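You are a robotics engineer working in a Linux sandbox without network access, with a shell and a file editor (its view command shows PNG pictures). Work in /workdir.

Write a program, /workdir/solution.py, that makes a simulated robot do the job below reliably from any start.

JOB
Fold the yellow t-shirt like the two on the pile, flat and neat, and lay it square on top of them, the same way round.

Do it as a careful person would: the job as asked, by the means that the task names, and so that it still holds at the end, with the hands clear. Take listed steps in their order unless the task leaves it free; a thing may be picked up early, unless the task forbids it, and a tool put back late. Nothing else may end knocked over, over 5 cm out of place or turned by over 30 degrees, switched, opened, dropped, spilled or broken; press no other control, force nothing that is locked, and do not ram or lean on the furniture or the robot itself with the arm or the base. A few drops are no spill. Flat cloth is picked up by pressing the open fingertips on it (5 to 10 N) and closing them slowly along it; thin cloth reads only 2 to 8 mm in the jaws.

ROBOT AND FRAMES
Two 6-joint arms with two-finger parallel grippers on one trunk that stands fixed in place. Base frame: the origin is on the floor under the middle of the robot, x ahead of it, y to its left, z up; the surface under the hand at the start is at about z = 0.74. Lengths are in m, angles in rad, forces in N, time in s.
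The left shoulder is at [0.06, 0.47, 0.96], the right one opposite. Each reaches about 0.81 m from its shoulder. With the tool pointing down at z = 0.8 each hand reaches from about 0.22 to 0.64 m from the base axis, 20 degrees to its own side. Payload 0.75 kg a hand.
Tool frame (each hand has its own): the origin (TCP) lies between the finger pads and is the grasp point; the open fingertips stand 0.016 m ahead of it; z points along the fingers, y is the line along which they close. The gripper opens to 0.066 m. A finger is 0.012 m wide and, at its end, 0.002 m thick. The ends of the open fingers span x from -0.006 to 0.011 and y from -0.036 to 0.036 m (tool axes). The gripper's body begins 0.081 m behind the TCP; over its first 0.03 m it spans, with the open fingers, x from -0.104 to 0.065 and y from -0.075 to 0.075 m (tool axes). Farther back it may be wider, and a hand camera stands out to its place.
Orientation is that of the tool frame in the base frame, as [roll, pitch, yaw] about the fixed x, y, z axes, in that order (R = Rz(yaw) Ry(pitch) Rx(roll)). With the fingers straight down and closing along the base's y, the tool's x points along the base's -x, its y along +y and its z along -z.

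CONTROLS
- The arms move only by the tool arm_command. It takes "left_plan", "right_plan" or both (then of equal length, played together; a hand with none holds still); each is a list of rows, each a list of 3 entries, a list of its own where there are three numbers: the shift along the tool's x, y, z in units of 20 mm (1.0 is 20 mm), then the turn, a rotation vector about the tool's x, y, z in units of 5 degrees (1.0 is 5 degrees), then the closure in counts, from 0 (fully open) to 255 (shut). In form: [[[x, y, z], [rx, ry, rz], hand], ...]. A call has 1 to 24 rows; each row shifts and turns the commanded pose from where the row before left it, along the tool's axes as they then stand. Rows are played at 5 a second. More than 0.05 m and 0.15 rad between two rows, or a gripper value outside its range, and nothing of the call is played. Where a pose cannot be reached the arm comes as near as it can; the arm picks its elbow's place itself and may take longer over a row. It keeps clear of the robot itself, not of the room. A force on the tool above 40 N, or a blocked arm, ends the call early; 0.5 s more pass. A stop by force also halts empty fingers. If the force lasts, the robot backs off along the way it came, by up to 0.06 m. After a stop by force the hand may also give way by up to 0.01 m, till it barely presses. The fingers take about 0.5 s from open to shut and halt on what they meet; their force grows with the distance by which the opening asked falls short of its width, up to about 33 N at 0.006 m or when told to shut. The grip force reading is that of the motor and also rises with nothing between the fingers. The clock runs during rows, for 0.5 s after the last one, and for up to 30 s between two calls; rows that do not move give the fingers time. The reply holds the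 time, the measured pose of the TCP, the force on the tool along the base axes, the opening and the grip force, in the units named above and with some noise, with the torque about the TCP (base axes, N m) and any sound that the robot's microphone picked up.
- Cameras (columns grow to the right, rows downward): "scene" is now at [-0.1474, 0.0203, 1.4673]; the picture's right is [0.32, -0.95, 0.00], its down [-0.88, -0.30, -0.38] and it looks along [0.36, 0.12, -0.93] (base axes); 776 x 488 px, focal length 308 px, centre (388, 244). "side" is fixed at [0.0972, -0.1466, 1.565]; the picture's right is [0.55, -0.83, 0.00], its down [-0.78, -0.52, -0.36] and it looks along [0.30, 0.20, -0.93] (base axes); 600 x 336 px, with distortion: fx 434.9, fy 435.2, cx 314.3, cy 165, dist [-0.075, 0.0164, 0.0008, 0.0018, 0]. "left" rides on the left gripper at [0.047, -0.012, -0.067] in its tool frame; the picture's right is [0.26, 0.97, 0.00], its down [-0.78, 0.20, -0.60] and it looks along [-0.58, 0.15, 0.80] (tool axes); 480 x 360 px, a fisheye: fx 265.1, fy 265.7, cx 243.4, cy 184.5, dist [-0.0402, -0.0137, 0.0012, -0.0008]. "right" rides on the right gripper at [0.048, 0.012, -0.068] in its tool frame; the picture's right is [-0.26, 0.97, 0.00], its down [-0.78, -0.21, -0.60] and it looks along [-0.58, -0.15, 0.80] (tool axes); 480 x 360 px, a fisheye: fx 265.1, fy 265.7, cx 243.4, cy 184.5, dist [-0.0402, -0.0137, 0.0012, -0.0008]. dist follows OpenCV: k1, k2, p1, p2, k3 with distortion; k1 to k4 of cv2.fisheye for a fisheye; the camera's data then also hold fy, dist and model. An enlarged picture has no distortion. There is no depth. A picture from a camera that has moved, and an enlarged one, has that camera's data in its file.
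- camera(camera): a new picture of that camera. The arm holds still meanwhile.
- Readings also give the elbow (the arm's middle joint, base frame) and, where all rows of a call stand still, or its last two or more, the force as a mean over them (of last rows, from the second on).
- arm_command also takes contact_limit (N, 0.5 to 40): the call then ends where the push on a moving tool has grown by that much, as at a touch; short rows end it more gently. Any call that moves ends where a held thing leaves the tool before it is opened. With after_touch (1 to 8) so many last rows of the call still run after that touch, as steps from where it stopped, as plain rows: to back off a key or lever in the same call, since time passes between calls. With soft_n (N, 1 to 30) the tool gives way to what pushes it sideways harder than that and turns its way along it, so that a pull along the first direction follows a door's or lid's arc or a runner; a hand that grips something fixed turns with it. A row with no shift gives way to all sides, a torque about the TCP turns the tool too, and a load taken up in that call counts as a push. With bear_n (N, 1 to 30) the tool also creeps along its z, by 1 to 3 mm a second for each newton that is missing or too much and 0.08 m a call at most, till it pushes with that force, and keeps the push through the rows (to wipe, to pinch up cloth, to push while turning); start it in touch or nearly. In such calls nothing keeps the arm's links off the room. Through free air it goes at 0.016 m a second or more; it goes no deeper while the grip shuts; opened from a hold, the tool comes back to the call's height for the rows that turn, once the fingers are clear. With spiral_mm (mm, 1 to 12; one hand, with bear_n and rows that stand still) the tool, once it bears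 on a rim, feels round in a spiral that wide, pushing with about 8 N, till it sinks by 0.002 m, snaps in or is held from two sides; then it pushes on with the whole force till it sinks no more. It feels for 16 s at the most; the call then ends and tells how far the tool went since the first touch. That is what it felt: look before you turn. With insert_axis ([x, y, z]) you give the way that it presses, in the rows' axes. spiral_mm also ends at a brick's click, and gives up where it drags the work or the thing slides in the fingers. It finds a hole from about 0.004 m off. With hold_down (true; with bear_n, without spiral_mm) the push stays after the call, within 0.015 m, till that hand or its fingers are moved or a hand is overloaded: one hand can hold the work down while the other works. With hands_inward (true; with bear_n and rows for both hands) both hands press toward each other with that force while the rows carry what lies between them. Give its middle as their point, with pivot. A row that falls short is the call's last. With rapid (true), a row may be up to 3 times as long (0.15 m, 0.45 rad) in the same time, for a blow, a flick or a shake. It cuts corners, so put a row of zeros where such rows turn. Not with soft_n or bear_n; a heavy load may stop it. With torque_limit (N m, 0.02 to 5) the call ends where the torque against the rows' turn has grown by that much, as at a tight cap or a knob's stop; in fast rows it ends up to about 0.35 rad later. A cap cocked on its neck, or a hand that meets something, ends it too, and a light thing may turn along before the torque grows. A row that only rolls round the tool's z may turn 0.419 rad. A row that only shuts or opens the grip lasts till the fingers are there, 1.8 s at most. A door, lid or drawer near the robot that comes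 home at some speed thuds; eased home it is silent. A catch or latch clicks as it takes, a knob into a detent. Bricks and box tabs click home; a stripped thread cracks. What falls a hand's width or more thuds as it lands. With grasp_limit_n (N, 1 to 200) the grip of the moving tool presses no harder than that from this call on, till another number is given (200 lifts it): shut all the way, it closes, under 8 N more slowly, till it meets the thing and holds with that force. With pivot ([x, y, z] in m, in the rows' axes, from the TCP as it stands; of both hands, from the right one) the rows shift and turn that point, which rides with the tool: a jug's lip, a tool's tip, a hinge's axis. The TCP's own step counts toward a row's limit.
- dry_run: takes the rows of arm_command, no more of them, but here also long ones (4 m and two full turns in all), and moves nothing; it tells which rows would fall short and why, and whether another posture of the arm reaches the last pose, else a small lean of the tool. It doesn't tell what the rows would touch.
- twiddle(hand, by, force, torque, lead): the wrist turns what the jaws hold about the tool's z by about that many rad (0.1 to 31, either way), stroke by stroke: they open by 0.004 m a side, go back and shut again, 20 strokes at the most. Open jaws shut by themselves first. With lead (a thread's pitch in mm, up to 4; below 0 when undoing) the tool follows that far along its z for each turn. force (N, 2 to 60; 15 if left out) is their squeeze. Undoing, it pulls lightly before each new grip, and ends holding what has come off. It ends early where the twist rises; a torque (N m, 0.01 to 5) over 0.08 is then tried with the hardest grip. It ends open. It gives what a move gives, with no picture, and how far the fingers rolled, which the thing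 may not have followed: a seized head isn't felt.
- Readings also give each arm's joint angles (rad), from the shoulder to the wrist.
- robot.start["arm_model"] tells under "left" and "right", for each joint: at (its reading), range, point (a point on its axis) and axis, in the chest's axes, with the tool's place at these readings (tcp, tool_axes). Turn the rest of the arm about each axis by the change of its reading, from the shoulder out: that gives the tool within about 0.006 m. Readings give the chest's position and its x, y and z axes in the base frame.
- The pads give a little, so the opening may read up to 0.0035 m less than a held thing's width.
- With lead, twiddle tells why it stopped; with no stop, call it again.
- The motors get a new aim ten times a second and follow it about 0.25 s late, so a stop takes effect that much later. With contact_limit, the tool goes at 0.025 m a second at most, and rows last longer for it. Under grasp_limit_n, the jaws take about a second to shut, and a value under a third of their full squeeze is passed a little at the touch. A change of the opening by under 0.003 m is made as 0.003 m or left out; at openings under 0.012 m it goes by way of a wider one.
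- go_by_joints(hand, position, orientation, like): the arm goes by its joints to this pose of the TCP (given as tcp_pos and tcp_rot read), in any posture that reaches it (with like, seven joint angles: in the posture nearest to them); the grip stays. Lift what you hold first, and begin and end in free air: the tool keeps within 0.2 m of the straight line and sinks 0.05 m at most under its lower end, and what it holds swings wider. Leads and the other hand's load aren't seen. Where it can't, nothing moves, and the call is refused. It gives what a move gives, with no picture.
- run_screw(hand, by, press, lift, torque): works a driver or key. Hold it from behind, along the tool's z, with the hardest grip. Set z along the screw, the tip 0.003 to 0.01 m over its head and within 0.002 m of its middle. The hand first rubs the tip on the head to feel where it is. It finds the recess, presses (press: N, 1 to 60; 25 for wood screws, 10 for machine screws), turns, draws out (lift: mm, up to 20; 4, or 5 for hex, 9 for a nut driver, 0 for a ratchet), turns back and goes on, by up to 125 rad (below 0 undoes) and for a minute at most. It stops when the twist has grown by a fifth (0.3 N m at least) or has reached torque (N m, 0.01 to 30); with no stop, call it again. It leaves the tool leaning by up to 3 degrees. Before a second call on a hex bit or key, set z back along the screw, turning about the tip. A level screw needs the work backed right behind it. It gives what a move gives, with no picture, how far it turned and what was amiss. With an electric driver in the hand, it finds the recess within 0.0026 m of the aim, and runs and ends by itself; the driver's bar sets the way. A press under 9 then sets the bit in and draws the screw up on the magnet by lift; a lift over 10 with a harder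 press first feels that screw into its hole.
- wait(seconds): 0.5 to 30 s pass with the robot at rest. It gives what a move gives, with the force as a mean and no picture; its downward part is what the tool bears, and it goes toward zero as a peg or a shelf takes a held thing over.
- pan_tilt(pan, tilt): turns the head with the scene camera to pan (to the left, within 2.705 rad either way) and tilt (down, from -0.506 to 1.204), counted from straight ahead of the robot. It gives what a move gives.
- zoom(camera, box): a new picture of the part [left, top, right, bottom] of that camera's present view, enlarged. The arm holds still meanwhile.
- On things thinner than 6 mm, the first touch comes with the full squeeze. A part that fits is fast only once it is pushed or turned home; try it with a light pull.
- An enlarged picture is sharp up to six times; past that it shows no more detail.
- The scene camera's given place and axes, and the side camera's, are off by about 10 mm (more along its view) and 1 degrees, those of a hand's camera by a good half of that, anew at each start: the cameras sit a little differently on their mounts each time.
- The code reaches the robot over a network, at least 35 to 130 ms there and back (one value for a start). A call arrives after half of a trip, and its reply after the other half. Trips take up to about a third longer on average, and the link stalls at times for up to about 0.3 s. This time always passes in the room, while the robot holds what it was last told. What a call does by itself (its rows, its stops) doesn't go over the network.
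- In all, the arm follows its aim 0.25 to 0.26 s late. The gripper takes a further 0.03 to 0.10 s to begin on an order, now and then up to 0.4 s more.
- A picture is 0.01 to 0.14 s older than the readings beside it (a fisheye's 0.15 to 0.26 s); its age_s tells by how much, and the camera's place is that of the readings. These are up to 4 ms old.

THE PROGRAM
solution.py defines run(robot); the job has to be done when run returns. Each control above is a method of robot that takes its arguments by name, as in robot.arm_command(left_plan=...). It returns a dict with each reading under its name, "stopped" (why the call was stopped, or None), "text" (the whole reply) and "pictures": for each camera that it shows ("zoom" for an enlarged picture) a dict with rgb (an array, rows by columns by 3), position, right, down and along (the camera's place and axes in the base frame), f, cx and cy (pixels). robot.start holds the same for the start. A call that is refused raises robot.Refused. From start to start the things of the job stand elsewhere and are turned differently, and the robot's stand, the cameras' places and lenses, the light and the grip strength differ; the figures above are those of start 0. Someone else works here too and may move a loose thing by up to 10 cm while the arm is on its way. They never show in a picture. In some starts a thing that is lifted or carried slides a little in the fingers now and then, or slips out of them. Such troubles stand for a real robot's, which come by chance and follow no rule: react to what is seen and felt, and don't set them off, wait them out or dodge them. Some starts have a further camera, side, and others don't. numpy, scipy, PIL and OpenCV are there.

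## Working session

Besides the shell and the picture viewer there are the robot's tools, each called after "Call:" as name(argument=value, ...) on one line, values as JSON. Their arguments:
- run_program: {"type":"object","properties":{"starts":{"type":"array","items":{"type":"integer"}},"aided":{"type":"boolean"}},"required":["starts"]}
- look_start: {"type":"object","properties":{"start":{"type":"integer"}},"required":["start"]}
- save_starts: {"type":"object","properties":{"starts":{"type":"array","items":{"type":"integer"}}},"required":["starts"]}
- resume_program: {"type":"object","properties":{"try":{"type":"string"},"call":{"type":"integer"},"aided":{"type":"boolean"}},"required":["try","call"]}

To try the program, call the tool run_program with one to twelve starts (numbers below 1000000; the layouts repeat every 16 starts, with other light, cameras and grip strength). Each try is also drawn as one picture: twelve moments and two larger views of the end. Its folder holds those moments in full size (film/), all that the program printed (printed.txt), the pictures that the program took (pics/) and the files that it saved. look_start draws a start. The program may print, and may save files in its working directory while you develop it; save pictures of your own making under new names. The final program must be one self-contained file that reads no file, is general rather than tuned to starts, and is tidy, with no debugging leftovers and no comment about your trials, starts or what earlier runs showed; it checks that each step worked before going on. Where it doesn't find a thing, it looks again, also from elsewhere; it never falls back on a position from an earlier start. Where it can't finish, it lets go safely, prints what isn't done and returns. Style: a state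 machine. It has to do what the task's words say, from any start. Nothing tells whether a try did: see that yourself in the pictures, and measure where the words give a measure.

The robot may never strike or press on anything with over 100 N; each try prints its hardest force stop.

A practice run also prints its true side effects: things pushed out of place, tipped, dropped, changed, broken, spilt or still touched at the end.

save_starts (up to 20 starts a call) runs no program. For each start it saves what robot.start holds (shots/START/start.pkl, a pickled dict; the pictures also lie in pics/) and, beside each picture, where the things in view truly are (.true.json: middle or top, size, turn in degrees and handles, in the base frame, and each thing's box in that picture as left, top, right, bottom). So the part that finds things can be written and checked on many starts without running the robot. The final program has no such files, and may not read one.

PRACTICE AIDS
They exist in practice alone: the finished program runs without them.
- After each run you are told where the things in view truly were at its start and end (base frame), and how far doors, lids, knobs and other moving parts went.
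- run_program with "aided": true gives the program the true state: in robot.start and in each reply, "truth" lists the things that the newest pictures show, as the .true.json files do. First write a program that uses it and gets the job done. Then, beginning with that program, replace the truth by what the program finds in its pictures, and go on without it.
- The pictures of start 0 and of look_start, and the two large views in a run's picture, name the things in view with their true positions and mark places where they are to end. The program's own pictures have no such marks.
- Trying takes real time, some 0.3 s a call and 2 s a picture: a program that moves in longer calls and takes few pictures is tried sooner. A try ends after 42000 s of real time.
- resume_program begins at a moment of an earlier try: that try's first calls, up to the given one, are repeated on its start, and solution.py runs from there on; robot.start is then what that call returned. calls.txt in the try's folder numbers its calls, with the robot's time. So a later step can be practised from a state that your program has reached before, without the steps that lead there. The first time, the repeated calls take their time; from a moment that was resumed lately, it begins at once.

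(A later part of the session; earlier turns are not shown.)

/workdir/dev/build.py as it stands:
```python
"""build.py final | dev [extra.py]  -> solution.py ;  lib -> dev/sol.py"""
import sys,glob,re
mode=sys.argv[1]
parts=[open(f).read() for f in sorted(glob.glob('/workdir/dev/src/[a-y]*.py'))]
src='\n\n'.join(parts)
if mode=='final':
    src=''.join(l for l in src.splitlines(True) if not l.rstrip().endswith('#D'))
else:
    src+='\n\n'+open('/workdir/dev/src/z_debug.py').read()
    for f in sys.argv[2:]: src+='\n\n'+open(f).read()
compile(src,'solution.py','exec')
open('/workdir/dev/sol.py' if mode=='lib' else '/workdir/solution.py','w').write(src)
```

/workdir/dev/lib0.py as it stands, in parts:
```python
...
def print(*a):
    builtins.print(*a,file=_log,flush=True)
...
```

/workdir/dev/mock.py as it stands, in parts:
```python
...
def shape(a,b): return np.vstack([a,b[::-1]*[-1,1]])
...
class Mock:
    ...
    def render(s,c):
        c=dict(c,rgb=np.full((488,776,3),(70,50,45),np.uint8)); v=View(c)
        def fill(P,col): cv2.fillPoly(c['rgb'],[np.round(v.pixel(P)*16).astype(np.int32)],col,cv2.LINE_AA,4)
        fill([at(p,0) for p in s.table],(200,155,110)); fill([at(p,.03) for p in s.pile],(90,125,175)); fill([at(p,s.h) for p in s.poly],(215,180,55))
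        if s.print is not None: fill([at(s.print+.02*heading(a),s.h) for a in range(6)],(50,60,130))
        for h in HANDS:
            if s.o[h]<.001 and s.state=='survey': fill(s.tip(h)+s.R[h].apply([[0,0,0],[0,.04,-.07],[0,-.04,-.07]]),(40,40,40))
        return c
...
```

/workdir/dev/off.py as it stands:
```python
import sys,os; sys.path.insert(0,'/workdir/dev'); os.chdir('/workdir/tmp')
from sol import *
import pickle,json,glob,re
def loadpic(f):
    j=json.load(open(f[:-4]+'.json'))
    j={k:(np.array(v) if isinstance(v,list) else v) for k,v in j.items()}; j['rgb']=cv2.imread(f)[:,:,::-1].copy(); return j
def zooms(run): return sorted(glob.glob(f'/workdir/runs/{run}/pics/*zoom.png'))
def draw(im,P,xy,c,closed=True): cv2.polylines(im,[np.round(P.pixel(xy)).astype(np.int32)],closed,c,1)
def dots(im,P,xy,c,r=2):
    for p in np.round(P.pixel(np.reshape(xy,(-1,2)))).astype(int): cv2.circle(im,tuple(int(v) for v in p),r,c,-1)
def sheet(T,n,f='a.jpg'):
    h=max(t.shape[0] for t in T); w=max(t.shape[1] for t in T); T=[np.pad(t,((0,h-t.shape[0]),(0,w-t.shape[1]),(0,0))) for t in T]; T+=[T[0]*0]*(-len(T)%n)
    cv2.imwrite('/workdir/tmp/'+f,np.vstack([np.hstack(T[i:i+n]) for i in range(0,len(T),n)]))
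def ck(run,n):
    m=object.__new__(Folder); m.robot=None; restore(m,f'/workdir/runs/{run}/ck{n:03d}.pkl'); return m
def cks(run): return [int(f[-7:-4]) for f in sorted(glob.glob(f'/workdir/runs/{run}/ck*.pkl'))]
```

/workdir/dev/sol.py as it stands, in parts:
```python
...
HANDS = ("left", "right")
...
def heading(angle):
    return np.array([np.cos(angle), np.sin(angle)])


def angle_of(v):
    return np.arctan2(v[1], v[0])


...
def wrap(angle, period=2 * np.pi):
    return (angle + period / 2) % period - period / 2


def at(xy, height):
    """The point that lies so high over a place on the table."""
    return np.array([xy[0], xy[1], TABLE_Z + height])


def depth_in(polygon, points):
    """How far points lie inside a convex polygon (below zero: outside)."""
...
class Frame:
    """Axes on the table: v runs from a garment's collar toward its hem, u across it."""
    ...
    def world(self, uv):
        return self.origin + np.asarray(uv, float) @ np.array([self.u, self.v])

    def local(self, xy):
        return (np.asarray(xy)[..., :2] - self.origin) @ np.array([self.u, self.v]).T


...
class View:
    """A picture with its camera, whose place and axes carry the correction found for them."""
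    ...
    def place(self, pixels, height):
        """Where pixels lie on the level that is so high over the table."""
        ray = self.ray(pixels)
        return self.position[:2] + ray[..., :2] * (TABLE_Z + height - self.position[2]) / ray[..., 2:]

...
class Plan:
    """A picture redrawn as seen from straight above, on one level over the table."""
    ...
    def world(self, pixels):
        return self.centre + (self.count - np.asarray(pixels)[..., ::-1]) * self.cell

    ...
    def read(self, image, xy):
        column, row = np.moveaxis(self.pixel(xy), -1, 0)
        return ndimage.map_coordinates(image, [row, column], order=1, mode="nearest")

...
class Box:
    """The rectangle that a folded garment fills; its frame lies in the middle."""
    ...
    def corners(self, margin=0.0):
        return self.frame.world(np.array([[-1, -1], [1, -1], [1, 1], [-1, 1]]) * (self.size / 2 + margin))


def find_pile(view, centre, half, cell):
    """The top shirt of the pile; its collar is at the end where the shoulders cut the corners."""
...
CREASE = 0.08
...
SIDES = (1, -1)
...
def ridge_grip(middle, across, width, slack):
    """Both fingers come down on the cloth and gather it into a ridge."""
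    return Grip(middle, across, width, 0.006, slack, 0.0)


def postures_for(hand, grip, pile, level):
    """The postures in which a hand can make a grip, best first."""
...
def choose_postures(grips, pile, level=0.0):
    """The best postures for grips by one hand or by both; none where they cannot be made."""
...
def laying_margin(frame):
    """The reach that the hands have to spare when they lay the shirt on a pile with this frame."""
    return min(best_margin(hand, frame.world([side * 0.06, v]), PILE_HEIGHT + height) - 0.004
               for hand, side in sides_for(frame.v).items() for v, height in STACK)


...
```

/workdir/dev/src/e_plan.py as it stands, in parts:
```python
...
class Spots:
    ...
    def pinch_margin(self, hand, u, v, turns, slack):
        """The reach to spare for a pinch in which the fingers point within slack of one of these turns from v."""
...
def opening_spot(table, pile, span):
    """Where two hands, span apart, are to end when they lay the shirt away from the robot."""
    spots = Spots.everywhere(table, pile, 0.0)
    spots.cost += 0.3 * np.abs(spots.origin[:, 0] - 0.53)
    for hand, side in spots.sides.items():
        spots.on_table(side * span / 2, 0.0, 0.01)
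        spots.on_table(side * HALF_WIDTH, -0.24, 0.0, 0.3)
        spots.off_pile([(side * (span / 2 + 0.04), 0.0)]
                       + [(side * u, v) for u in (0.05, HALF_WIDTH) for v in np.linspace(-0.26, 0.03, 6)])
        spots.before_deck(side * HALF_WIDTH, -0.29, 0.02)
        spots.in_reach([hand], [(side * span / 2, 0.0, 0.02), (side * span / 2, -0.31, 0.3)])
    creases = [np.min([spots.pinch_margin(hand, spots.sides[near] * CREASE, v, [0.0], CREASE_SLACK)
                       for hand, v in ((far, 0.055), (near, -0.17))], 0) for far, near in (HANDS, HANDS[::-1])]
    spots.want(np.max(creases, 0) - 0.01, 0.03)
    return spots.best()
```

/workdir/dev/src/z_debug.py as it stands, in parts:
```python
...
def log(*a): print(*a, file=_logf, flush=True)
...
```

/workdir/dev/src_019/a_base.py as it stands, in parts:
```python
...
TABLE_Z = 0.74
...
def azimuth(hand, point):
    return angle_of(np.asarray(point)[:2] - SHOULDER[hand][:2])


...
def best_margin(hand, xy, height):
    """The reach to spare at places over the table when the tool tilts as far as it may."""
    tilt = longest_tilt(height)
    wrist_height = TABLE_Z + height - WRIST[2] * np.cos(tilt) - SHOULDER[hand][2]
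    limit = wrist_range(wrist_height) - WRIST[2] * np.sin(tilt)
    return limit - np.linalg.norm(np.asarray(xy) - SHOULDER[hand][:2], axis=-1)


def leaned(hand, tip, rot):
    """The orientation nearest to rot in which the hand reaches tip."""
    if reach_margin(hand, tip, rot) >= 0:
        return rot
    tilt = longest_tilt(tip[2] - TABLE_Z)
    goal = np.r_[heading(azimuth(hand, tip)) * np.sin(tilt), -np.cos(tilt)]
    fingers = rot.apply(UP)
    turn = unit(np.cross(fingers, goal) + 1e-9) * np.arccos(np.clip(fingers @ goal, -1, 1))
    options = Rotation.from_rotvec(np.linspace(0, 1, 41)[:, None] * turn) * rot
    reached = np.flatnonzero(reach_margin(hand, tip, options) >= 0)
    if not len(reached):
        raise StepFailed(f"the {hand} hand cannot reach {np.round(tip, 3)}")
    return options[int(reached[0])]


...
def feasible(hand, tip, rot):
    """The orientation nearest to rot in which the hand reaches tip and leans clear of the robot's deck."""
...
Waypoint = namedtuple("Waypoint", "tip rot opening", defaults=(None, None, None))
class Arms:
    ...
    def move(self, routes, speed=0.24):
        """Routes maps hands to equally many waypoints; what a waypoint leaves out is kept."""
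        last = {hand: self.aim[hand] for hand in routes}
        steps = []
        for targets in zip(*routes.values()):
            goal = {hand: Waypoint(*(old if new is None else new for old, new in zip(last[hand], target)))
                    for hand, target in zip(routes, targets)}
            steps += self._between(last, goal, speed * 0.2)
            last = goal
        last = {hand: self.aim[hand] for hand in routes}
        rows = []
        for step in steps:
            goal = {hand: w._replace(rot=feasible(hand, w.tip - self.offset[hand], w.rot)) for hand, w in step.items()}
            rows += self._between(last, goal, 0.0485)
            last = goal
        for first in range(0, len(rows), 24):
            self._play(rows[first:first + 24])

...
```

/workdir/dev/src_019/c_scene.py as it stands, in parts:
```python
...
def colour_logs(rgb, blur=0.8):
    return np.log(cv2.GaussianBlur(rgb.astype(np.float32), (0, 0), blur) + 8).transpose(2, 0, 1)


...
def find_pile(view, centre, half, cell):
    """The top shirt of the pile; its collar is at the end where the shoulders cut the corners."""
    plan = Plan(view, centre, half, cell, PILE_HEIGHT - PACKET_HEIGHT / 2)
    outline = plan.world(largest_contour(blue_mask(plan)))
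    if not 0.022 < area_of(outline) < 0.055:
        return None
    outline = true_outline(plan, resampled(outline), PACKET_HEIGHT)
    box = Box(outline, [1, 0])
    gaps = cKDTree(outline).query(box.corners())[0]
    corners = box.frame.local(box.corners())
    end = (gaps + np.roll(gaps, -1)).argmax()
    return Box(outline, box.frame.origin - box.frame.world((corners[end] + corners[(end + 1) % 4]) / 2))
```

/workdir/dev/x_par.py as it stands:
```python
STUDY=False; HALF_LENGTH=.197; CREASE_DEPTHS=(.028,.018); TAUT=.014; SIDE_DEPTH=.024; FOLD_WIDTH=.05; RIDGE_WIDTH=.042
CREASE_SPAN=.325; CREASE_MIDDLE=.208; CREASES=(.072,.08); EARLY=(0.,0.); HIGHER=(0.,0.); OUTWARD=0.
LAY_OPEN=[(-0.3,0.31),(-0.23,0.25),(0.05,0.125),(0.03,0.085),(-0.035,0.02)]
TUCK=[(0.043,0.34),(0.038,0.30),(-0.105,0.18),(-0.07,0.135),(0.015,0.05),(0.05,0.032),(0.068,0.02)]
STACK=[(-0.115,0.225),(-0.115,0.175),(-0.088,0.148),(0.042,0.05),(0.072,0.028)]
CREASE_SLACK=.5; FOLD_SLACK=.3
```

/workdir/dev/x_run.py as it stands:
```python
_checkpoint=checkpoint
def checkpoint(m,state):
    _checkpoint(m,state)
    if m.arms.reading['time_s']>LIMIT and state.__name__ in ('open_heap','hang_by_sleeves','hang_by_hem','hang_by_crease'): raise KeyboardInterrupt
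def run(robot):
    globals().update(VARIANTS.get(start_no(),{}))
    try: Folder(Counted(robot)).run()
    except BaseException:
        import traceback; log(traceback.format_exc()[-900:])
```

```bash
cd /workdir; cat > tmp/t.py <<'E'
import sys; sys.path.insert(0,'/workdir/dev')
from off import *
L=pickle.load(open('layouts.pkl','rb'))
for n in range(16):
    t=json.load(open(glob.glob(f'/workdir/shots/{n}/pics/*scene*.true.json')[0]))['things']
    b=[x for x in t if 'blue' in x['name']][0]; r=[x for x in t if 'red' in x['name']][0]
    f=Frame(b['centre'][:2],-heading(np.radians(b['yaw']+90)))
    B=Box(L[n][1],f.v)
    print(n,b['centre'][:2],b['yaw'],'red',(1000*f.local(r['centre'])).round(),r['yaw']-b['yaw'],'margin %.3f'%laying_margin(f), 'table %.3f'%depth_in(L[n][0],B.corners()).min(), [round(laying_margin(Frame(f.origin-s*f.u,f.v)),3) for s in (.03,.06,.1,.15,.2,.25)])
E
python3 tmp/t.py
```

```text
0 [0.355, -0.246] -97.0 red [-6. -4.] -3.0 margin 0.020 table 0.033 [np.float64(0.043), np.float64(0.065), np.float64(0.095), np.float64(0.13), np.float64(0.163), np.float64(0.194)]
1 [0.505, -0.319] -74.0 red [-9. -7.] -3.0 margin -0.074 table 0.061 [np.float64(-0.046), np.float64(-0.019), np.float64(0.018), np.float64(0.063), np.float64(0.108), np.float64(0.152)]
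2 [0.538, -0.18] -74.0 red [-9. -6.] -3.0 margin 0.008 table 0.052 [np.float64(0.034), np.float64(0.06), np.float64(0.093), np.float64(0.113), np.float64(0.094), np.float64(0.073)]
3 [0.345, -0.295] -80.0 red [-8. -6.] -3.0 margin 0.021 table 0.017 [np.float64(0.049), np.float64(0.077), np.float64(0.114), np.float64(0.16), np.float64(0.206), np.float64(0.25)]
4 [0.399, -0.245] -92.0 red [-5. -5.] -3.0 margin 0.007 table 0.085 [np.float64(0.031), np.float64(0.055), np.float64(0.085), np.float64(0.122), np.float64(0.157), np.float64(0.19)]
5 [0.397, -0.277] -92.0 red [-5. -6.] -2.0 margin -0.018 table 0.079 [np.float64(0.006), np.float64(0.03), np.float64(0.061), np.float64(0.099), np.float64(0.135), np.float64(0.17)]
6 [0.403, -0.187] -103.0 red [-5. -3.] -3.0 margin 0.028 table 0.077 [np.float64(0.047), np.float64(0.066), np.float64(0.089), np.float64(0.115), np.float64(0.139), np.float64(0.143)]
7 [0.415, -0.45] -96.0 red [-5. -4.] -3.0 margin -0.185 table 0.036 [np.float64(-0.16), np.float64(-0.136), np.float64(-0.104), np.float64(-0.065), np.float64(-0.028), np.float64(0.008)]
8 [0.418, -0.145] -108.0 red [-4. -3.] -3.0 margin 0.042 table 0.079 [np.float64(0.058), np.float64(0.073), np.float64(0.091), np.float64(0.111), np.float64(0.129), np.float64(0.103)]
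9 [0.375, -0.293] -79.0 red [-9. -6.] -2.0 margin 0.010 table -0.038 [np.float64(0.038), np.float64(0.066), np.float64(0.103), np.float64(0.148), np.float64(0.193), np.float64(0.237)]
10 [0.356, -0.332] -130.0 red [-7. -6.] -3.0 margin -0.122 table 0.013 [np.float64(-0.111), np.float64(-0.101), np.float64(-0.088), np.float64(-0.075), np.float64(-0.064), np.float64(-0.056)]
11 [0.34, -0.284] -104.0 red [-4. -3.] -2.0 margin -0.021 table 0.011 [np.float64(0.001), np.float64(0.022), np.float64(0.049), np.float64(0.081), np.float64(0.111), np.float64(0.139)]
12 [0.447, -0.284] -83.0 red [-8. -6.] -2.0 margin -0.032 table 0.055 [np.float64(-0.006), np.float64(0.02), np.float64(0.054), np.float64(0.096), np.float64(0.136), np.float64(0.175)]
13 [0.348, -0.272] -72.0 red [-10.  -6.] -3.0 margin 0.036 table 0.011 [np.float64(0.066), np.float64(0.096), np.float64(0.136), np.float64(0.185), np.float64(0.235), np.float64(0.274)]
14 [0.449, -0.237] -83.0 red [-8. -6.] -2.0 margin 0.005 table 0.103 [np.float64(0.03), np.float64(0.055), np.float64(0.088), np.float64(0.129), np.float64(0.168), np.float64(0.161)]
15 [0.439, -0.136] -84.0 red [-7. -6.] -2.0 margin 0.086 table 0.104 [np.float64(0.11), np.float64(0.133), np.float64(0.164), np.float64(0.158), np.float64(0.127), np.float64(0.094)]
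```

```bash
cd /workdir; cat > tmp/t.py <<'E'
import sys; sys.path.insert(0,'/workdir/dev')
from off import *
T=[]; seen=set()
for d in sorted(glob.glob('/workdir/runs/01[1-9]_start*'))[::-1]:
    run=d.split('/')[-1]; n=int(run.split('start')[1])
    if n in seen: continue
    t=json.load(open(glob.glob(f'/workdir/shots/{n%16}/pics/*scene*.true.json')[0]))['things']
    b=[x for x in t if 'blue' in x['name']][0]; f=Frame(b['centre'][:2],-heading(np.radians(b['yaw']+90)))
    for z in zooms(run)[:12]:
        v=View(loadpic(z))
        if v.focal<700: continue
        c=v.place(v.centre,.03)
        if np.linalg.norm(c-f.origin)>.06: continue
        p=find_pile(v,f.origin,.17,.00125)
        if not p: continue
        seen.add(n); gaps=cKDTree(p.outline).query(p.corners())[0]
        print(run,'turn %.1f'%np.degrees(wrap(angle_of(p.frame.v)-angle_of(f.v))),p.size,(1000*gaps).round())
        P=Plan(v,f.origin,.14,.00125,.03); im=P.rgb[:,:,::-1].copy(); draw(im,P,p.corners(),(0,0,255)); cv2.putText(im,str(n),(3,15),0,.5,(0,0,0),1); T.append(im); break
sheet(T,8)
E
python3 tmp/t.py
```

```text
Traceback (most recent call last):
  File "/workdir/tmp/t.py", line 19, in <module>
    sheet(T,8)
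    ~~~~~^^^^^
  File "/workdir/dev/off.py", line 12, in sheet
    h=max(t.shape[0] for t in T); w=max(t.shape[1] for t in T); T=[np.pad(t,((0,h-t.shape[0]),(0,w-t.shape[1]),(0,0))) for t in T]; T+=[T[0]*0]*(-len(T)%n)
ValueError: max() iterable argument is empty
```

View /workdir/tmp/a.jpg

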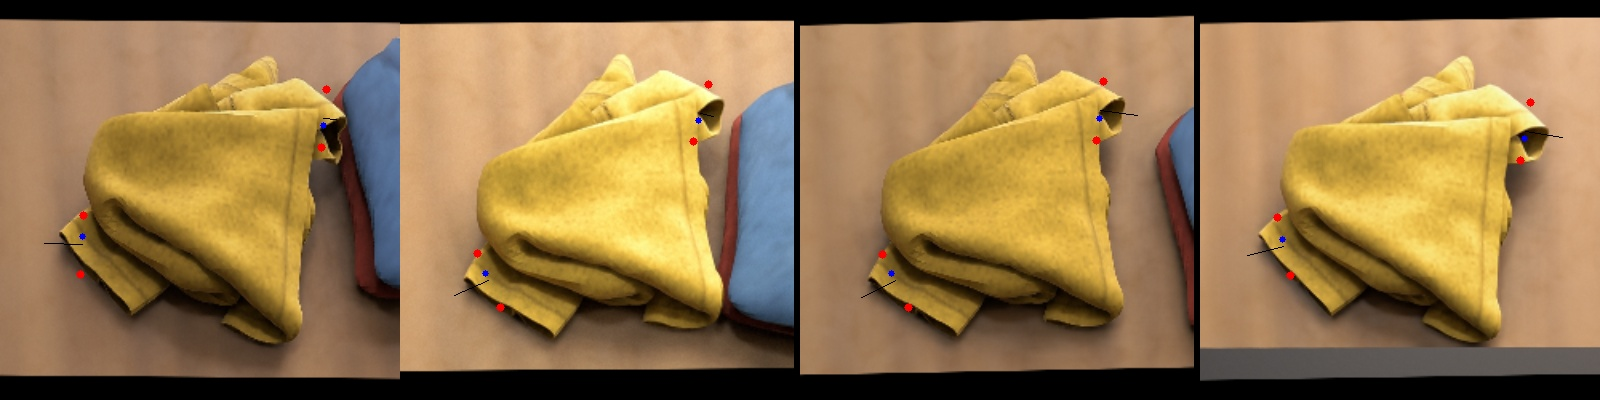

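```bash
cd /workdir; ls runs/019_start41/pics | head -30; sed -i 's/if v.focal<700: continue/pass/; s/\[:12\]//' tmp/t.py; python3 - <<'E'
import sys; sys.path.insert(0,'/workdir/dev')
from off import *
for z in zooms('019_start41')[:8]:
    v=View(loadpic(z)); print(z[-14:],v.focal,v.centre,v.rgb.shape,v.place(np.array(v.rgb.shape[1::-1])/2,.03))
E
```

```text
000_left.json
000_left.png
000_right.json
000_right.png
000_scene.json
000_scene.png
000_side.json
000_side.png
003_scene.json
003_scene.png
004_zoom.json
004_zoom.png
006_zoom.json
006_zoom.png
008_zoom.json
008_zoom.png
011_zoom.json
011_zoom.png
012_zoom.json
012_zoom.png
013_zoom.json
013_zoom.png
015_zoom.json
015_zoom.png
028_zoom.json
028_zoom.png
033_zoom.json
033_zoom.png
034_zoom.json
034_zoom.png
s/004_zoom.png 514.3 [389.6 199. ] (488, 776, 3) [0.412 0.002]
s/006_zoom.png 1397.9 [445.9 306.2] (488, 776, 3) [0.576 0.04 ]
s/008_zoom.png 1153.0 [357.9 205.1] (488, 776, 3) [ 0.474 -0.025]
s/011_zoom.png 516.4 [386.4 201.2] (488, 776, 3) [ 0.417 -0.004]
s/012_zoom.png 1917.1 [229.3 -11.8] (488, 776, 3) [ 0.363 -0.072]
s/013_zoom.png 1530.0 [-172.7   23.5] (488, 776, 3) [ 0.352 -0.314]
s/015_zoom.png 1674.9 [246.7  10.3] (488, 776, 3) [ 0.357 -0.073]
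s/028_zoom.png 766.7 [562.  201.7] (488, 776, 3) [0.449 0.207]
```

```bash
cd /workdir; sed -i 's/c=v.place(v.centre,.03)/c=v.place([388,244],.03)/' tmp/t.py; python3 tmp/t.py
```

```text
019_start41 turn 0.0 [0.168 0.181] [18. 19. 13. 14.]
019_start35 turn 1.0 [0.166 0.18 ] [18. 19. 13. 14.]
019_start32 turn 0.0 [0.167 0.18 ] [19. 17. 14. 14.]
019_start30 turn 2.5 [0.173 0.187] [19. 20. 14. 14.]
019_start24 turn -1.0 [0.168 0.182] [20. 16. 15. 14.]
018_start25 turn 1.0 [0.179 0.193] [21. 19. 15. 14.]
018_start22 turn -0.5 [0.172 0.186] [19. 18. 14. 15.]
018_start19 turn 0.5 [0.165 0.18 ] [18. 19. 13. 14.]
018_start16 turn -0.5 [0.17  0.185] [19. 18. 15. 13.]
017_start9 turn 1.0 [0.172 0.184] [19. 19. 14. 14.]
013_start6 turn -0.5 [0.171 0.184] [21. 16. 15. 14.]
013_start3 turn 1.0 [0.174 0.186] [19. 19. 14. 14.]
013_start20 turn 0.0 [0.171 0.186] [20. 18. 14. 14.]
013_start13 turn 0.5 [0.168 0.183] [18. 19. 13. 15.]
013_start11 turn 1.0 [0.167 0.18 ] [18. 18. 14. 14.]
012_start5 turn 1.0 [0.173 0.186] [20. 19. 14. 15.]
```

View /workdir/tmp/a.jpg

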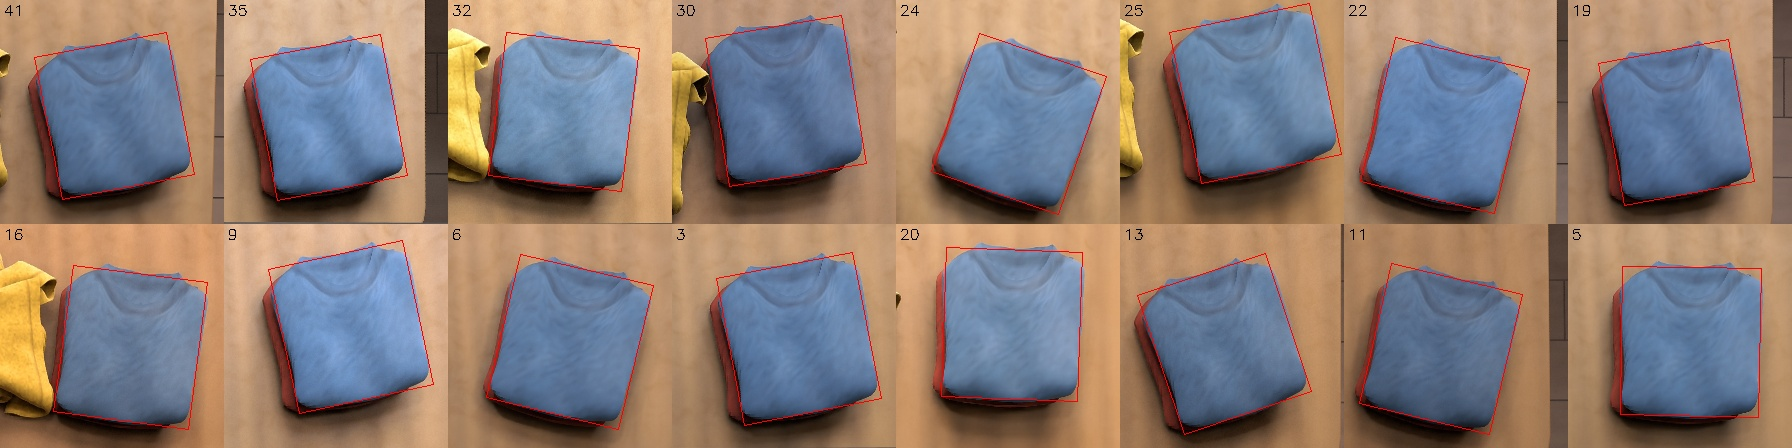

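```bash
cd /workdir; python3 - <<'E'
p='dev/src/c_scene.py'; s=open(p).read()
a=s.index('    gaps = cKDTree'); 
s=s[:a]+'''    gaps = cKDTree(outline).query(box.corners())[0]
    dents = depth_in(cv2.convexHull(np.float32(outline))[:, 0], outline)
    ends = (box.corners() + np.roll(box.corners(), -1, axis=0)) / 2
    nearest = cKDTree(ends).query(outline)[1]
    scores = gaps + np.roll(gaps, -1) + [2 * dents[nearest == end].max() for end in range(4)]
    log("   pile ends", 1000 * scores)  #D
    return Box(outline, box.frame.origin - ends[scores.argmax()])
'''
s=s.replace('its collar is at the end where the shoulders cut the corners.','its collar is at the end with cut corners and a dented outline.')
open(p,'w').write(s)
p='dev/src/a_base.py'; s=open(p).read()
s=s.replace('''def leaned(''','''def within_reach(hand, tip):
    """A point that lies a little beyond a hand's reach, drawn in toward its shoulder."""
    missing = np.clip(0.003 - best_margin(hand, tip[:2], tip[2] - TABLE_Z), 0.0, 0.03)
    return tip - np.r_[missing * heading(azimuth(hand, tip)), 0.0]


def leaned(''')
s=s.replace('''            goal = {hand: w._replace(rot=feasible(hand, w.tip - self.offset[hand], w.rot)) for hand, w in step.items()}
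''','''            goal = {}
            for hand, (tip, rot, opening) in step.items():
                tip = within_reach(hand, tip - self.offset[hand])
                goal[hand] = Waypoint(tip + self.offset[hand], feasible(hand, tip, rot), opening)
''')
open(p,'w').write(s)
p='dev/src/e_plan.py'; s=open(p).read()
s=s.replace('''    spots.cost += 0.3 * np.abs(spots.origin[:, 0] - 0.53)
''','''    spots.cost += 0.3 * np.abs(spots.origin[:, 0] - 0.53)
    spots.cost -= 0.1 * np.minimum(np.abs(spots.origin[:, 1] - pile.frame.origin[1]), 0.45)
''')
open(p,'w').write(s)
E
python3 dev/build.py lib dev/x_par.py; rm -f tmp/log.txt; python3 tmp/t.py >/dev/null; grep "pile ends" tmp/log.txt | tr -d '\n' | sed 's/   pile ends//g'; echo;  rm -f tmp/log.txt; python3 dev/mock.py $(seq 0 15) | cut -c1-250; grep FAILED tmp/log.txt; grep "  spot" tmp/log.txt | tr -d '\n'
```

```text
 [28.613 40.049 49.313 37.061] [28.53  39.975 49.686 37.13 ] [29.389 41.15  47.842 35.109] [29.756 41.059 50.409 39.101] [30.251 40.247 47.341 33.944] [30.114 42.899 53.778 39.993] [30.404 42.164 49.201 35.018] [28.161 39.818 49.808 36.647] [29.286 41.772 49.248 36.231] [29.592 40.802 50.303 37.263] [30.63  41.097 47.953 34.875] [29.157 41.151 51.121 38.031] [29.434 41.793 50.024 37.119] [28.702 40.191 50.496 36.961] [28.81  40.29  48.132 35.4  ] [30.814 42.751 51.714 37.734]
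0 t=74 reach 0.0000 gap 0.011 assess hang_b stretc tuck_s check_ take_s lay_on check_ {} [0.65 0.12] [-1.  0.]
  shift [-0.027  0.096]
1 t=97 reach 0.0001 gap 0.005 assess hang_b stretc tuck_s check_ fetch_ check_ take_s lay_on check_ return {('pile', 'fetch_pile', 'right'): np.float64(0.012), ('pile', 'return_pile', 'right'): np.float64(0.011)} [0.65 0.12] [-1.  0.]
2 t=76 reach 0.0000 gap 0.011 assess hang_b stretc tuck_s check_ take_s lay_on check_ {} [0.67 0.14] [-1.  0.]
3 t=73 reach 0.0000 gap 0.013 assess hang_b stretc tuck_s check_ take_s lay_on check_ {} [0.65 0.12] [-1.  0.]
4 t=73 reach 0.0000 gap 0.012 assess hang_b stretc tuck_s check_ take_s lay_on check_ {('pile', 'open_heap', 'right'): np.float64(0.004)} [0.65 0.12] [-1.  0.]
  shift [0.001 0.035]
5 t=95 reach 0.0001 gap 0.012 assess hang_b stretc tuck_s check_ fetch_ check_ take_s lay_on check_ return {('pile', 'fetch_pile', 'right'): np.float64(0.001)} [0.65 0.12] [-1.  0.]
6 t=75 reach 0.0001 gap 0.012 assess hang_b stretc tuck_s check_ take_s lay_on check_ {} [0.65 0.12] [-1.  0.]
  shift [0.02  0.249]
7 t=103 reach 0.0001 gap 0.011 assess hang_b stretc tuck_s check_ fetch_ check_ take_s lay_on check_ return {('pile', 'fetch_pile', 'right'): np.float64(0.012), ('pile', 'return_pile', 'right'): np.float64(0.009)} [ 0.65 -0.06] [-0.87  0.5 ]
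8 t=74 reach 0.0000 gap 0.013 assess hang_b stretc tuck_s check_ take_s lay_on check_ {} [0.65 0.12] [-1.  0.]
9 t=74 reach 0.0000 gap 0.012 assess hang_b stretc tuck_s check_ take_s lay_on check_ {('pile', 'open_heap', 'right'): np.float64(0.004)} [0.65 0.12] [-1.  0.]
10 t=12 reach 0.0482 gap 0.081  {} [0. 0.] [1. 0.]
  shift [0.01  0.044]
11 t=95 reach 0.0002 gap 0.012 assess hang_b stretc tuck_s check_ fetch_ check_ take_s lay_on check_ return {('pile', 'fetch_pile', 'right'): np.float64(0.01), ('pile', 'return_pile', 'right'): np.float64(0.005)} [0.65 0.12] [-1.  0.]
  shift [-0.008  0.049]
12 t=96 reach 0.0001 gap 0.012 assess hang_b stretc tuck_s check_ fetch_ check_ take_s lay_on check_ return {('pile', 'fetch_pile', 'right'): np.float64(0.012), ('pile', 'return_pile', 'right'): np.float64(0.01)} [0.65 0.12] [-1.  0.]
13 t=73 reach 0.0001 gap 0.013 assess hang_b stretc tuck_s check_ take_s lay_on check_ {} [0.65 0.12] [-1.  0.]
14 t=32 reach 0.0030 gap 0.008 assess hang_b recove {('pile', 'open_heap', 'right'): np.float64(0.012)} [0. 0.] [1. 0.]
15 t=73 reach 0.0002 gap 0.013 assess hang_b stretc tuck_s check_ take_s lay_on check_ {('pile', 'open_heap', 'right'): np.float64(0.004)} [0.65 0.13] [-1.  0.]
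   FAILED the shirt lies out of reach
   FAILED the pile cannot be brought within the reach of both hands
   spot [0.53 0.11] [ 0.996 -0.087]   spot [0.53 0.1 ] [ 0.985 -0.174]   spot [0.53 0.19] [1. 0.]   spot [0.53 0.13] [1. 0.]   spot [0.53 0.13] [1. 0.]   spot [0.53 0.13] [1. 0.]   spot [0.53 0.21] [0.996 0.087]   spot [ 0.53 -0.11] [0.996 0.087]   spot [0.53 0.21] [0.996 0.087]   spot [0.53 0.15] [1. 0.]   spot [0.53 0.12] [1. 0.]   spot [0.53 0.13] [1. 0.]   spot [0.53 0.12] [1. 0.]   spot [0.53 0.13] [ 0.996 -0.087]   spot [0.53 0.21] [0.996 0.087]
```

```bash
cd /workdir; awk '/=== 14$/,/=== 15$/' tmp/log.txt | grep -v "^  \. " | cut -c1-200 | tail -8; cat > tmp/t2.py <<'E'
import sys; sys.path.insert(0,'/workdir/dev')
from off import *
L=pickle.load(open('layouts.pkl','rb'))
print(L[7][0]); 
pile=Box(L[14][1],[-1,0])
for turn in (-10,-5,0,5,10):
  for y in (0.05,.13,.2):
    row=[]
    for x in (.57,.6,.63,.66):
        f=Frame([x,y],-heading(np.radians(turn))); o=''
        for side in SIDES:
          for hands in (HANDS,HANDS[::-1]):
            g={h:ridge_grip(f.world([side*u,v]),-side*f.u,.042,.5) for h,u,v in zip(hands,(.072,.08),(.046,.255))}
            n=[len(postures_for(h,g[h],pile,0)) for h in hands]
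            o+='Y' if choose_postures(g,pile) else ('c' if not n[0] else 'h' if not n[1] else 'g')
        row.append(o)
    print(turn,y,row)
E
python3 tmp/t2.py
```

```text
   pile ends [30.627 38.854 46.048 55.968]
   pile ends [28.146 36.937 47.55  56.109]
   hem 0.96 area 0.083 print True frame [0.703 0.115] [-0.996  0.086]
   collar 0.0073 at [0.001 0.114] [-0.996  0.086]
STATE hang_by_crease 32.000000000000014
   FAILED the pile cannot be brought within the reach of both hands
STATE recover 32.000000000000014
=== 15
[[ 1.129 -0.58 ]
 [ 0.521 -0.584]
 [ 0.309 -0.56 ]
 [ 0.253 -0.536]
 [ 0.241 -0.516]
 [ 0.237  0.152]
 [ 0.249  0.18 ]
 [ 0.261  0.192]
 [ 0.285  0.2  ]
 [ 1.137  0.212]
 [ 1.137 -0.564]]
-10 0.05 ['YYhc', 'YYhc', 'YYhc', 'cchc']
-10 0.13 ['Ychc', 'Ychc', 'Ychc', 'Ychc']
-10 0.2 ['hchc', 'hchc', 'hchc', 'hchc']
-5 0.05 ['YYhc', 'YYhc', 'YYhc', 'cchc']
-5 0.13 ['Ychc', 'Ychc', 'Ychc', 'Ychc']
-5 0.2 ['hchc', 'hchc', 'hchc', 'hchc']
0 0.05 ['YYYc', 'YYYc', 'cYYc', 'cgYc']
0 0.13 ['Yghc', 'Ychc', 'Ychc', 'Ychc']
0 0.2 ['Ychc', 'Ychc', 'Ychc', 'Ychc']
5 0.05 ['YYYc', 'YYYc', 'cYYc', 'cgYc']
5 0.13 ['Yghc', 'Ychc', 'Ychc', 'Ychc']
5 0.2 ['Ychc', 'Ychc', 'Ychc', 'Ychc']
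10 0.05 ['YYYc', 'cYYc', 'cYYc', 'ccYc']
10 0.13 ['Yghc', 'YcYc', 'Ychc', 'Ychc']
10 0.2 ['Ychc', 'Ychc', 'Ychc', 'Ychc']
```

```bash
cd /workdir; python3 - <<'E'
p='dev/src/c_scene.py'; s=open(p).read()
a=s.index('    gaps = cKDTree'); 
s=s[:a]+'''    green = colour_logs(plan.rgb, 0.0015 / cell)[1]
    seams = np.abs(cv2.Laplacian(green, -1))
    inner = plan.fill(box.corners(-0.02))
    gaps = cKDTree(outline).query(box.corners())[0]
    gaps = gaps + np.roll(gaps, -1)
    ends = (box.corners() + np.roll(box.corners(), -1, axis=0)) / 2
    lines = np.array([seams[inner & (np.linalg.norm(plan.xy - end, axis=-1) < 0.055)].mean() for end in ends])
    log("   pile ends", 1000 * gaps, lines / lines.mean())  #D
    return Box(outline, box.frame.origin - ends[(gaps * lines).argmax()])
'''
s=s.replace('its collar is at the end with cut corners and a dented outline.','its collar is at the end with cut corners and a seam on top.')
open(p,'w').write(s)
p='dev/src/e_plan.py'; s=open(p).read()
s=s.replace('''    spots.cost -= 0.1 * np.minimum(np.abs(spots.origin[:, 1] - pile.frame.origin[1]), 0.45)
''','''    spots.cost += 0.1 * np.abs(spots.origin[:, 1] + 0.1 * np.sign(pile.frame.origin[1]))
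''')
s=s.replace('''    creases = [np.min([spots.pinch_margin(hand, spots.sides[near] * CREASE, v, [0.0], CREASE_SLACK)
                       for hand, v in ((far, 0.055), (near, -0.17))], 0) for far, near in (HANDS, HANDS[::-1])]
''','''    creases = [np.min([spots.pinch_margin(hand, side * CREASE, v, [0.0], CREASE_SLACK) for hand, v in zip(hands, (0.055, -0.17))], 0)
               for side, hands in itertools.product(SIDES, (HANDS, HANDS[::-1]))]
''')
open(p,'w').write(s)
p='dev/mock.py'; s=open(p).read()
s=s.replace("fill([at(p,.03) for p in s.pile],(90,125,175));","fill([at(p,.03) for p in s.pile],(90,125,175)); B=Box(s.pile,[-1,0]).frame; fill([at(B.world([.04*np.cos(a),-.085+.04*np.sin(a)]),.03) for a in np.linspace(0,np.pi,9)],(70,100,150));")
open(p,'w').write(s)
E
python3 dev/build.py lib dev/x_par.py; rm -f tmp/log.txt; python3 tmp/t.py >/dev/null; grep "pile ends" tmp/log.txt |  sed 's/   pile ends//g'; echo;  rm -f tmp/log.txt; python3 dev/mock.py $(seq 0 15) | sed 's/{.*}//' | cut -c1-250; grep FAILED tmp/log.txt; grep "  spot" tmp/log.txt | tr -d '\n'; grep option tmp/log.txt
```

```text
 [26.965 31.973 36.856 31.849] [0.726 0.792 1.73  0.752]
 [27.224 32.038 36.948 32.133] [0.809 0.787 1.65  0.754]
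 [27.998 32.962 36.278 31.314] [0.844 0.825 1.605 0.726]
 [28.295 32.859 38.552 33.988] [0.74  0.841 1.706 0.713]
 [29.058 33.562 35.916 31.412] [0.692 0.788 1.816 0.704]
 [28.953 34.707 39.934 34.18 ] [0.732 0.849 1.734 0.685]
 [29.346 34.35  37.308 32.303] [0.733 0.817 1.748 0.702]
 [26.905 31.948 36.787 31.743] [0.719 0.782 1.74  0.759]
 [27.955 32.771 37.069 32.252] [0.733 0.82  1.662 0.785]
 [27.796 32.817 37.409 32.387] [0.789 0.841 1.665 0.705]
 [28.62 34.09 36.81 31.34] [0.67  0.83  1.795 0.704]
 [27.907 33.301 38.251 32.856] [0.715 0.835 1.723 0.727]
 [27.769 33.443 37.829 32.155] [0.763 0.793 1.723 0.721]
 [27.439 32.432 37.319 32.325] [0.758 0.864 1.642 0.736]
 [28.018 32.644 36.168 31.542] [0.729 0.827 1.694 0.75 ]
 [29.105 34.363 38.872 33.614] [0.736 0.846 1.744 0.673]

0 t=74 reach 0.0000 gap 0.011 assess hang_b stretc tuck_s check_ take_s lay_on check_  [0.65 0.12] [-1.  0.]
  shift [-0.027  0.096]
1 t=97 reach 0.0000 gap 0.014 assess hang_b stretc tuck_s check_ fetch_ check_ take_s lay_on check_ return  [0.65 0.06] [-1.  0.]
2 t=77 reach 0.0000 gap 0.011 assess hang_b stretc tuck_s check_ take_s lay_on check_  [0.67 0.14] [-1.  0.]
3 t=73 reach 0.0000 gap 0.013 assess hang_b stretc tuck_s check_ take_s lay_on check_  [0.65 0.12] [-1.  0.]
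4 t=73 reach 0.0000 gap 0.012 assess hang_b stretc tuck_s check_ take_s lay_on check_  [0.65 0.12] [-1.  0.]
  shift [0.001 0.035]
5 t=95 reach 0.0001 gap 0.012 assess hang_b stretc tuck_s check_ fetch_ check_ take_s lay_on check_ return  [0.65 0.12] [-1.  0.]
6 t=74 reach 0.0000 gap 0.012 assess hang_b stretc tuck_s check_ take_s lay_on check_  [0.65 0.12] [-1.  0.]
  shift [0.02  0.249]
7 t=101 reach 0.0001 gap 0.006 assess hang_b stretc tuck_s check_ fetch_ check_ take_s lay_on check_ return  [0.65 0.06] [-1.  0.]
8 t=74 reach 0.0000 gap 0.013 assess hang_b stretc tuck_s check_ take_s lay_on check_  [0.65 0.12] [-1.  0.]
9 t=74 reach 0.0002 gap 0.012 assess hang_b stretc tuck_s check_ take_s lay_on check_  [0.65 0.12] [-1.  0.]
10 t=12 reach 0.0482 gap 0.081   [0. 0.] [1. 0.]
  shift [0.01  0.044]
11 t=95 reach 0.0002 gap 0.012 assess hang_b stretc tuck_s check_ fetch_ check_ take_s lay_on check_ return  [0.65 0.12] [-1.  0.]
  shift [-0.008  0.049]
12 t=96 reach 0.0001 gap 0.009 assess hang_b stretc tuck_s check_ fetch_ check_ take_s lay_on check_ return  [0.65 0.12] [-1.  0.]
13 t=73 reach 0.0001 gap 0.013 assess hang_b stretc tuck_s check_ take_s lay_on check_  [0.65 0.12] [-1.  0.]
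14 t=73 reach 0.0001 gap 0.008 assess hang_b stretc tuck_s check_ take_s lay_on check_  [0.65 0.12] [-1.  0.]
15 t=73 reach 0.0001 gap 0.013 assess hang_b stretc tuck_s check_ take_s lay_on check_  [0.65 0.13] [-1.  0.]
   FAILED the shirt lies out of reach
   spot [0.53 0.11] [ 0.996 -0.087]   spot [0.53 0.08] [0.985 0.174]   spot [0.53 0.18] [1. 0.]   spot [0.53 0.12] [1. 0.]   spot [0.53 0.12] [1. 0.]   spot [0.53 0.12] [1. 0.]   spot [0.53 0.15] [1. 0.]   spot [ 0.53 -0.03] [1. 0.]   spot [0.53 0.18] [1. 0.]   spot [0.53 0.12] [1. 0.]   spot [0.53 0.12] [1. 0.]   spot [0.53 0.12] [1. 0.]   spot [0.53 0.12] [1. 0.]   spot [0.53 0.13] [ 0.996 -0.087]   spot [0.54 0.15] [0.996 0.087]   option 1 left 0.80 0.00 [0.65 0.12] [-1.  0.]
   option 1 left 1.79 0.00 [0.65 0.12] [-1.  0.]
   option 1 right 1.82 0.06 [ 0.56 -0.03] [-0.643  0.766]
   option -1 left 0.92 0.00 [0.65 0.06] [-1.  0.]
   option 1 left 0.95 0.01 [0.67 0.14] [-1.  0.]
   option 1 left 0.76 0.00 [0.65 0.12] [-1.  0.]
   option 1 left 0.79 0.00 [0.65 0.12] [-1.  0.]
   option 1 left 0.78 0.00 [0.65 0.12] [-1.  0.]
   option 1 left 0.60 0.00 [0.65 0.12] [-1.  0.]
   option 1 right 1.13 0.12 [ 0.65 -0.06] [-0.866  0.5  ]
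   option -1 left 0.83 0.00 [0.65 0.06] [-1.  0.]
   option -1 right 2.55 0.42 [ 0.65 -0.06] [-0.866  0.5  ]
   option 1 left 0.95 0.00 [0.65 0.12] [-1.  0.]
   option 1 left 0.79 0.00 [0.65 0.12] [-1.  0.]
   option 1 left 0.79 0.00 [0.65 0.12] [-1.  0.]
   option 1 left 0.80 0.00 [0.65 0.12] [-1.  0.]
   option 1 left 0.77 0.00 [0.65 0.12] [-1.  0.]
   option 1 left 0.67 0.00 [0.65 0.12] [-1.  0.]
   option 1 left 0.64 0.00 [0.65 0.13] [-1.  0.]
```

```bash
cd /workdir; cat > dev/x_var.py <<'E'
LIMIT=60; PILES=True
_B=dict(OUTWARD=1.5); _C=dict(CREASES=(.078,.08),HIGHER=(.008,0.))
VARIANTS={49:{},53:_B,55:{},59:_C,60:_B,50:_C,20:{},54:_B,56:_C,45:{},47:_B,57:_C}
E
python3 dev/build.py dev dev/x_par.py dev/x_var.py dev/x_run.py; python3 -c "
import ast;ast.parse(open('solution.py').read());print('ok')"; ls runs | tail -3
```

```text
ok
019_start32
019_start35
019_start41
```

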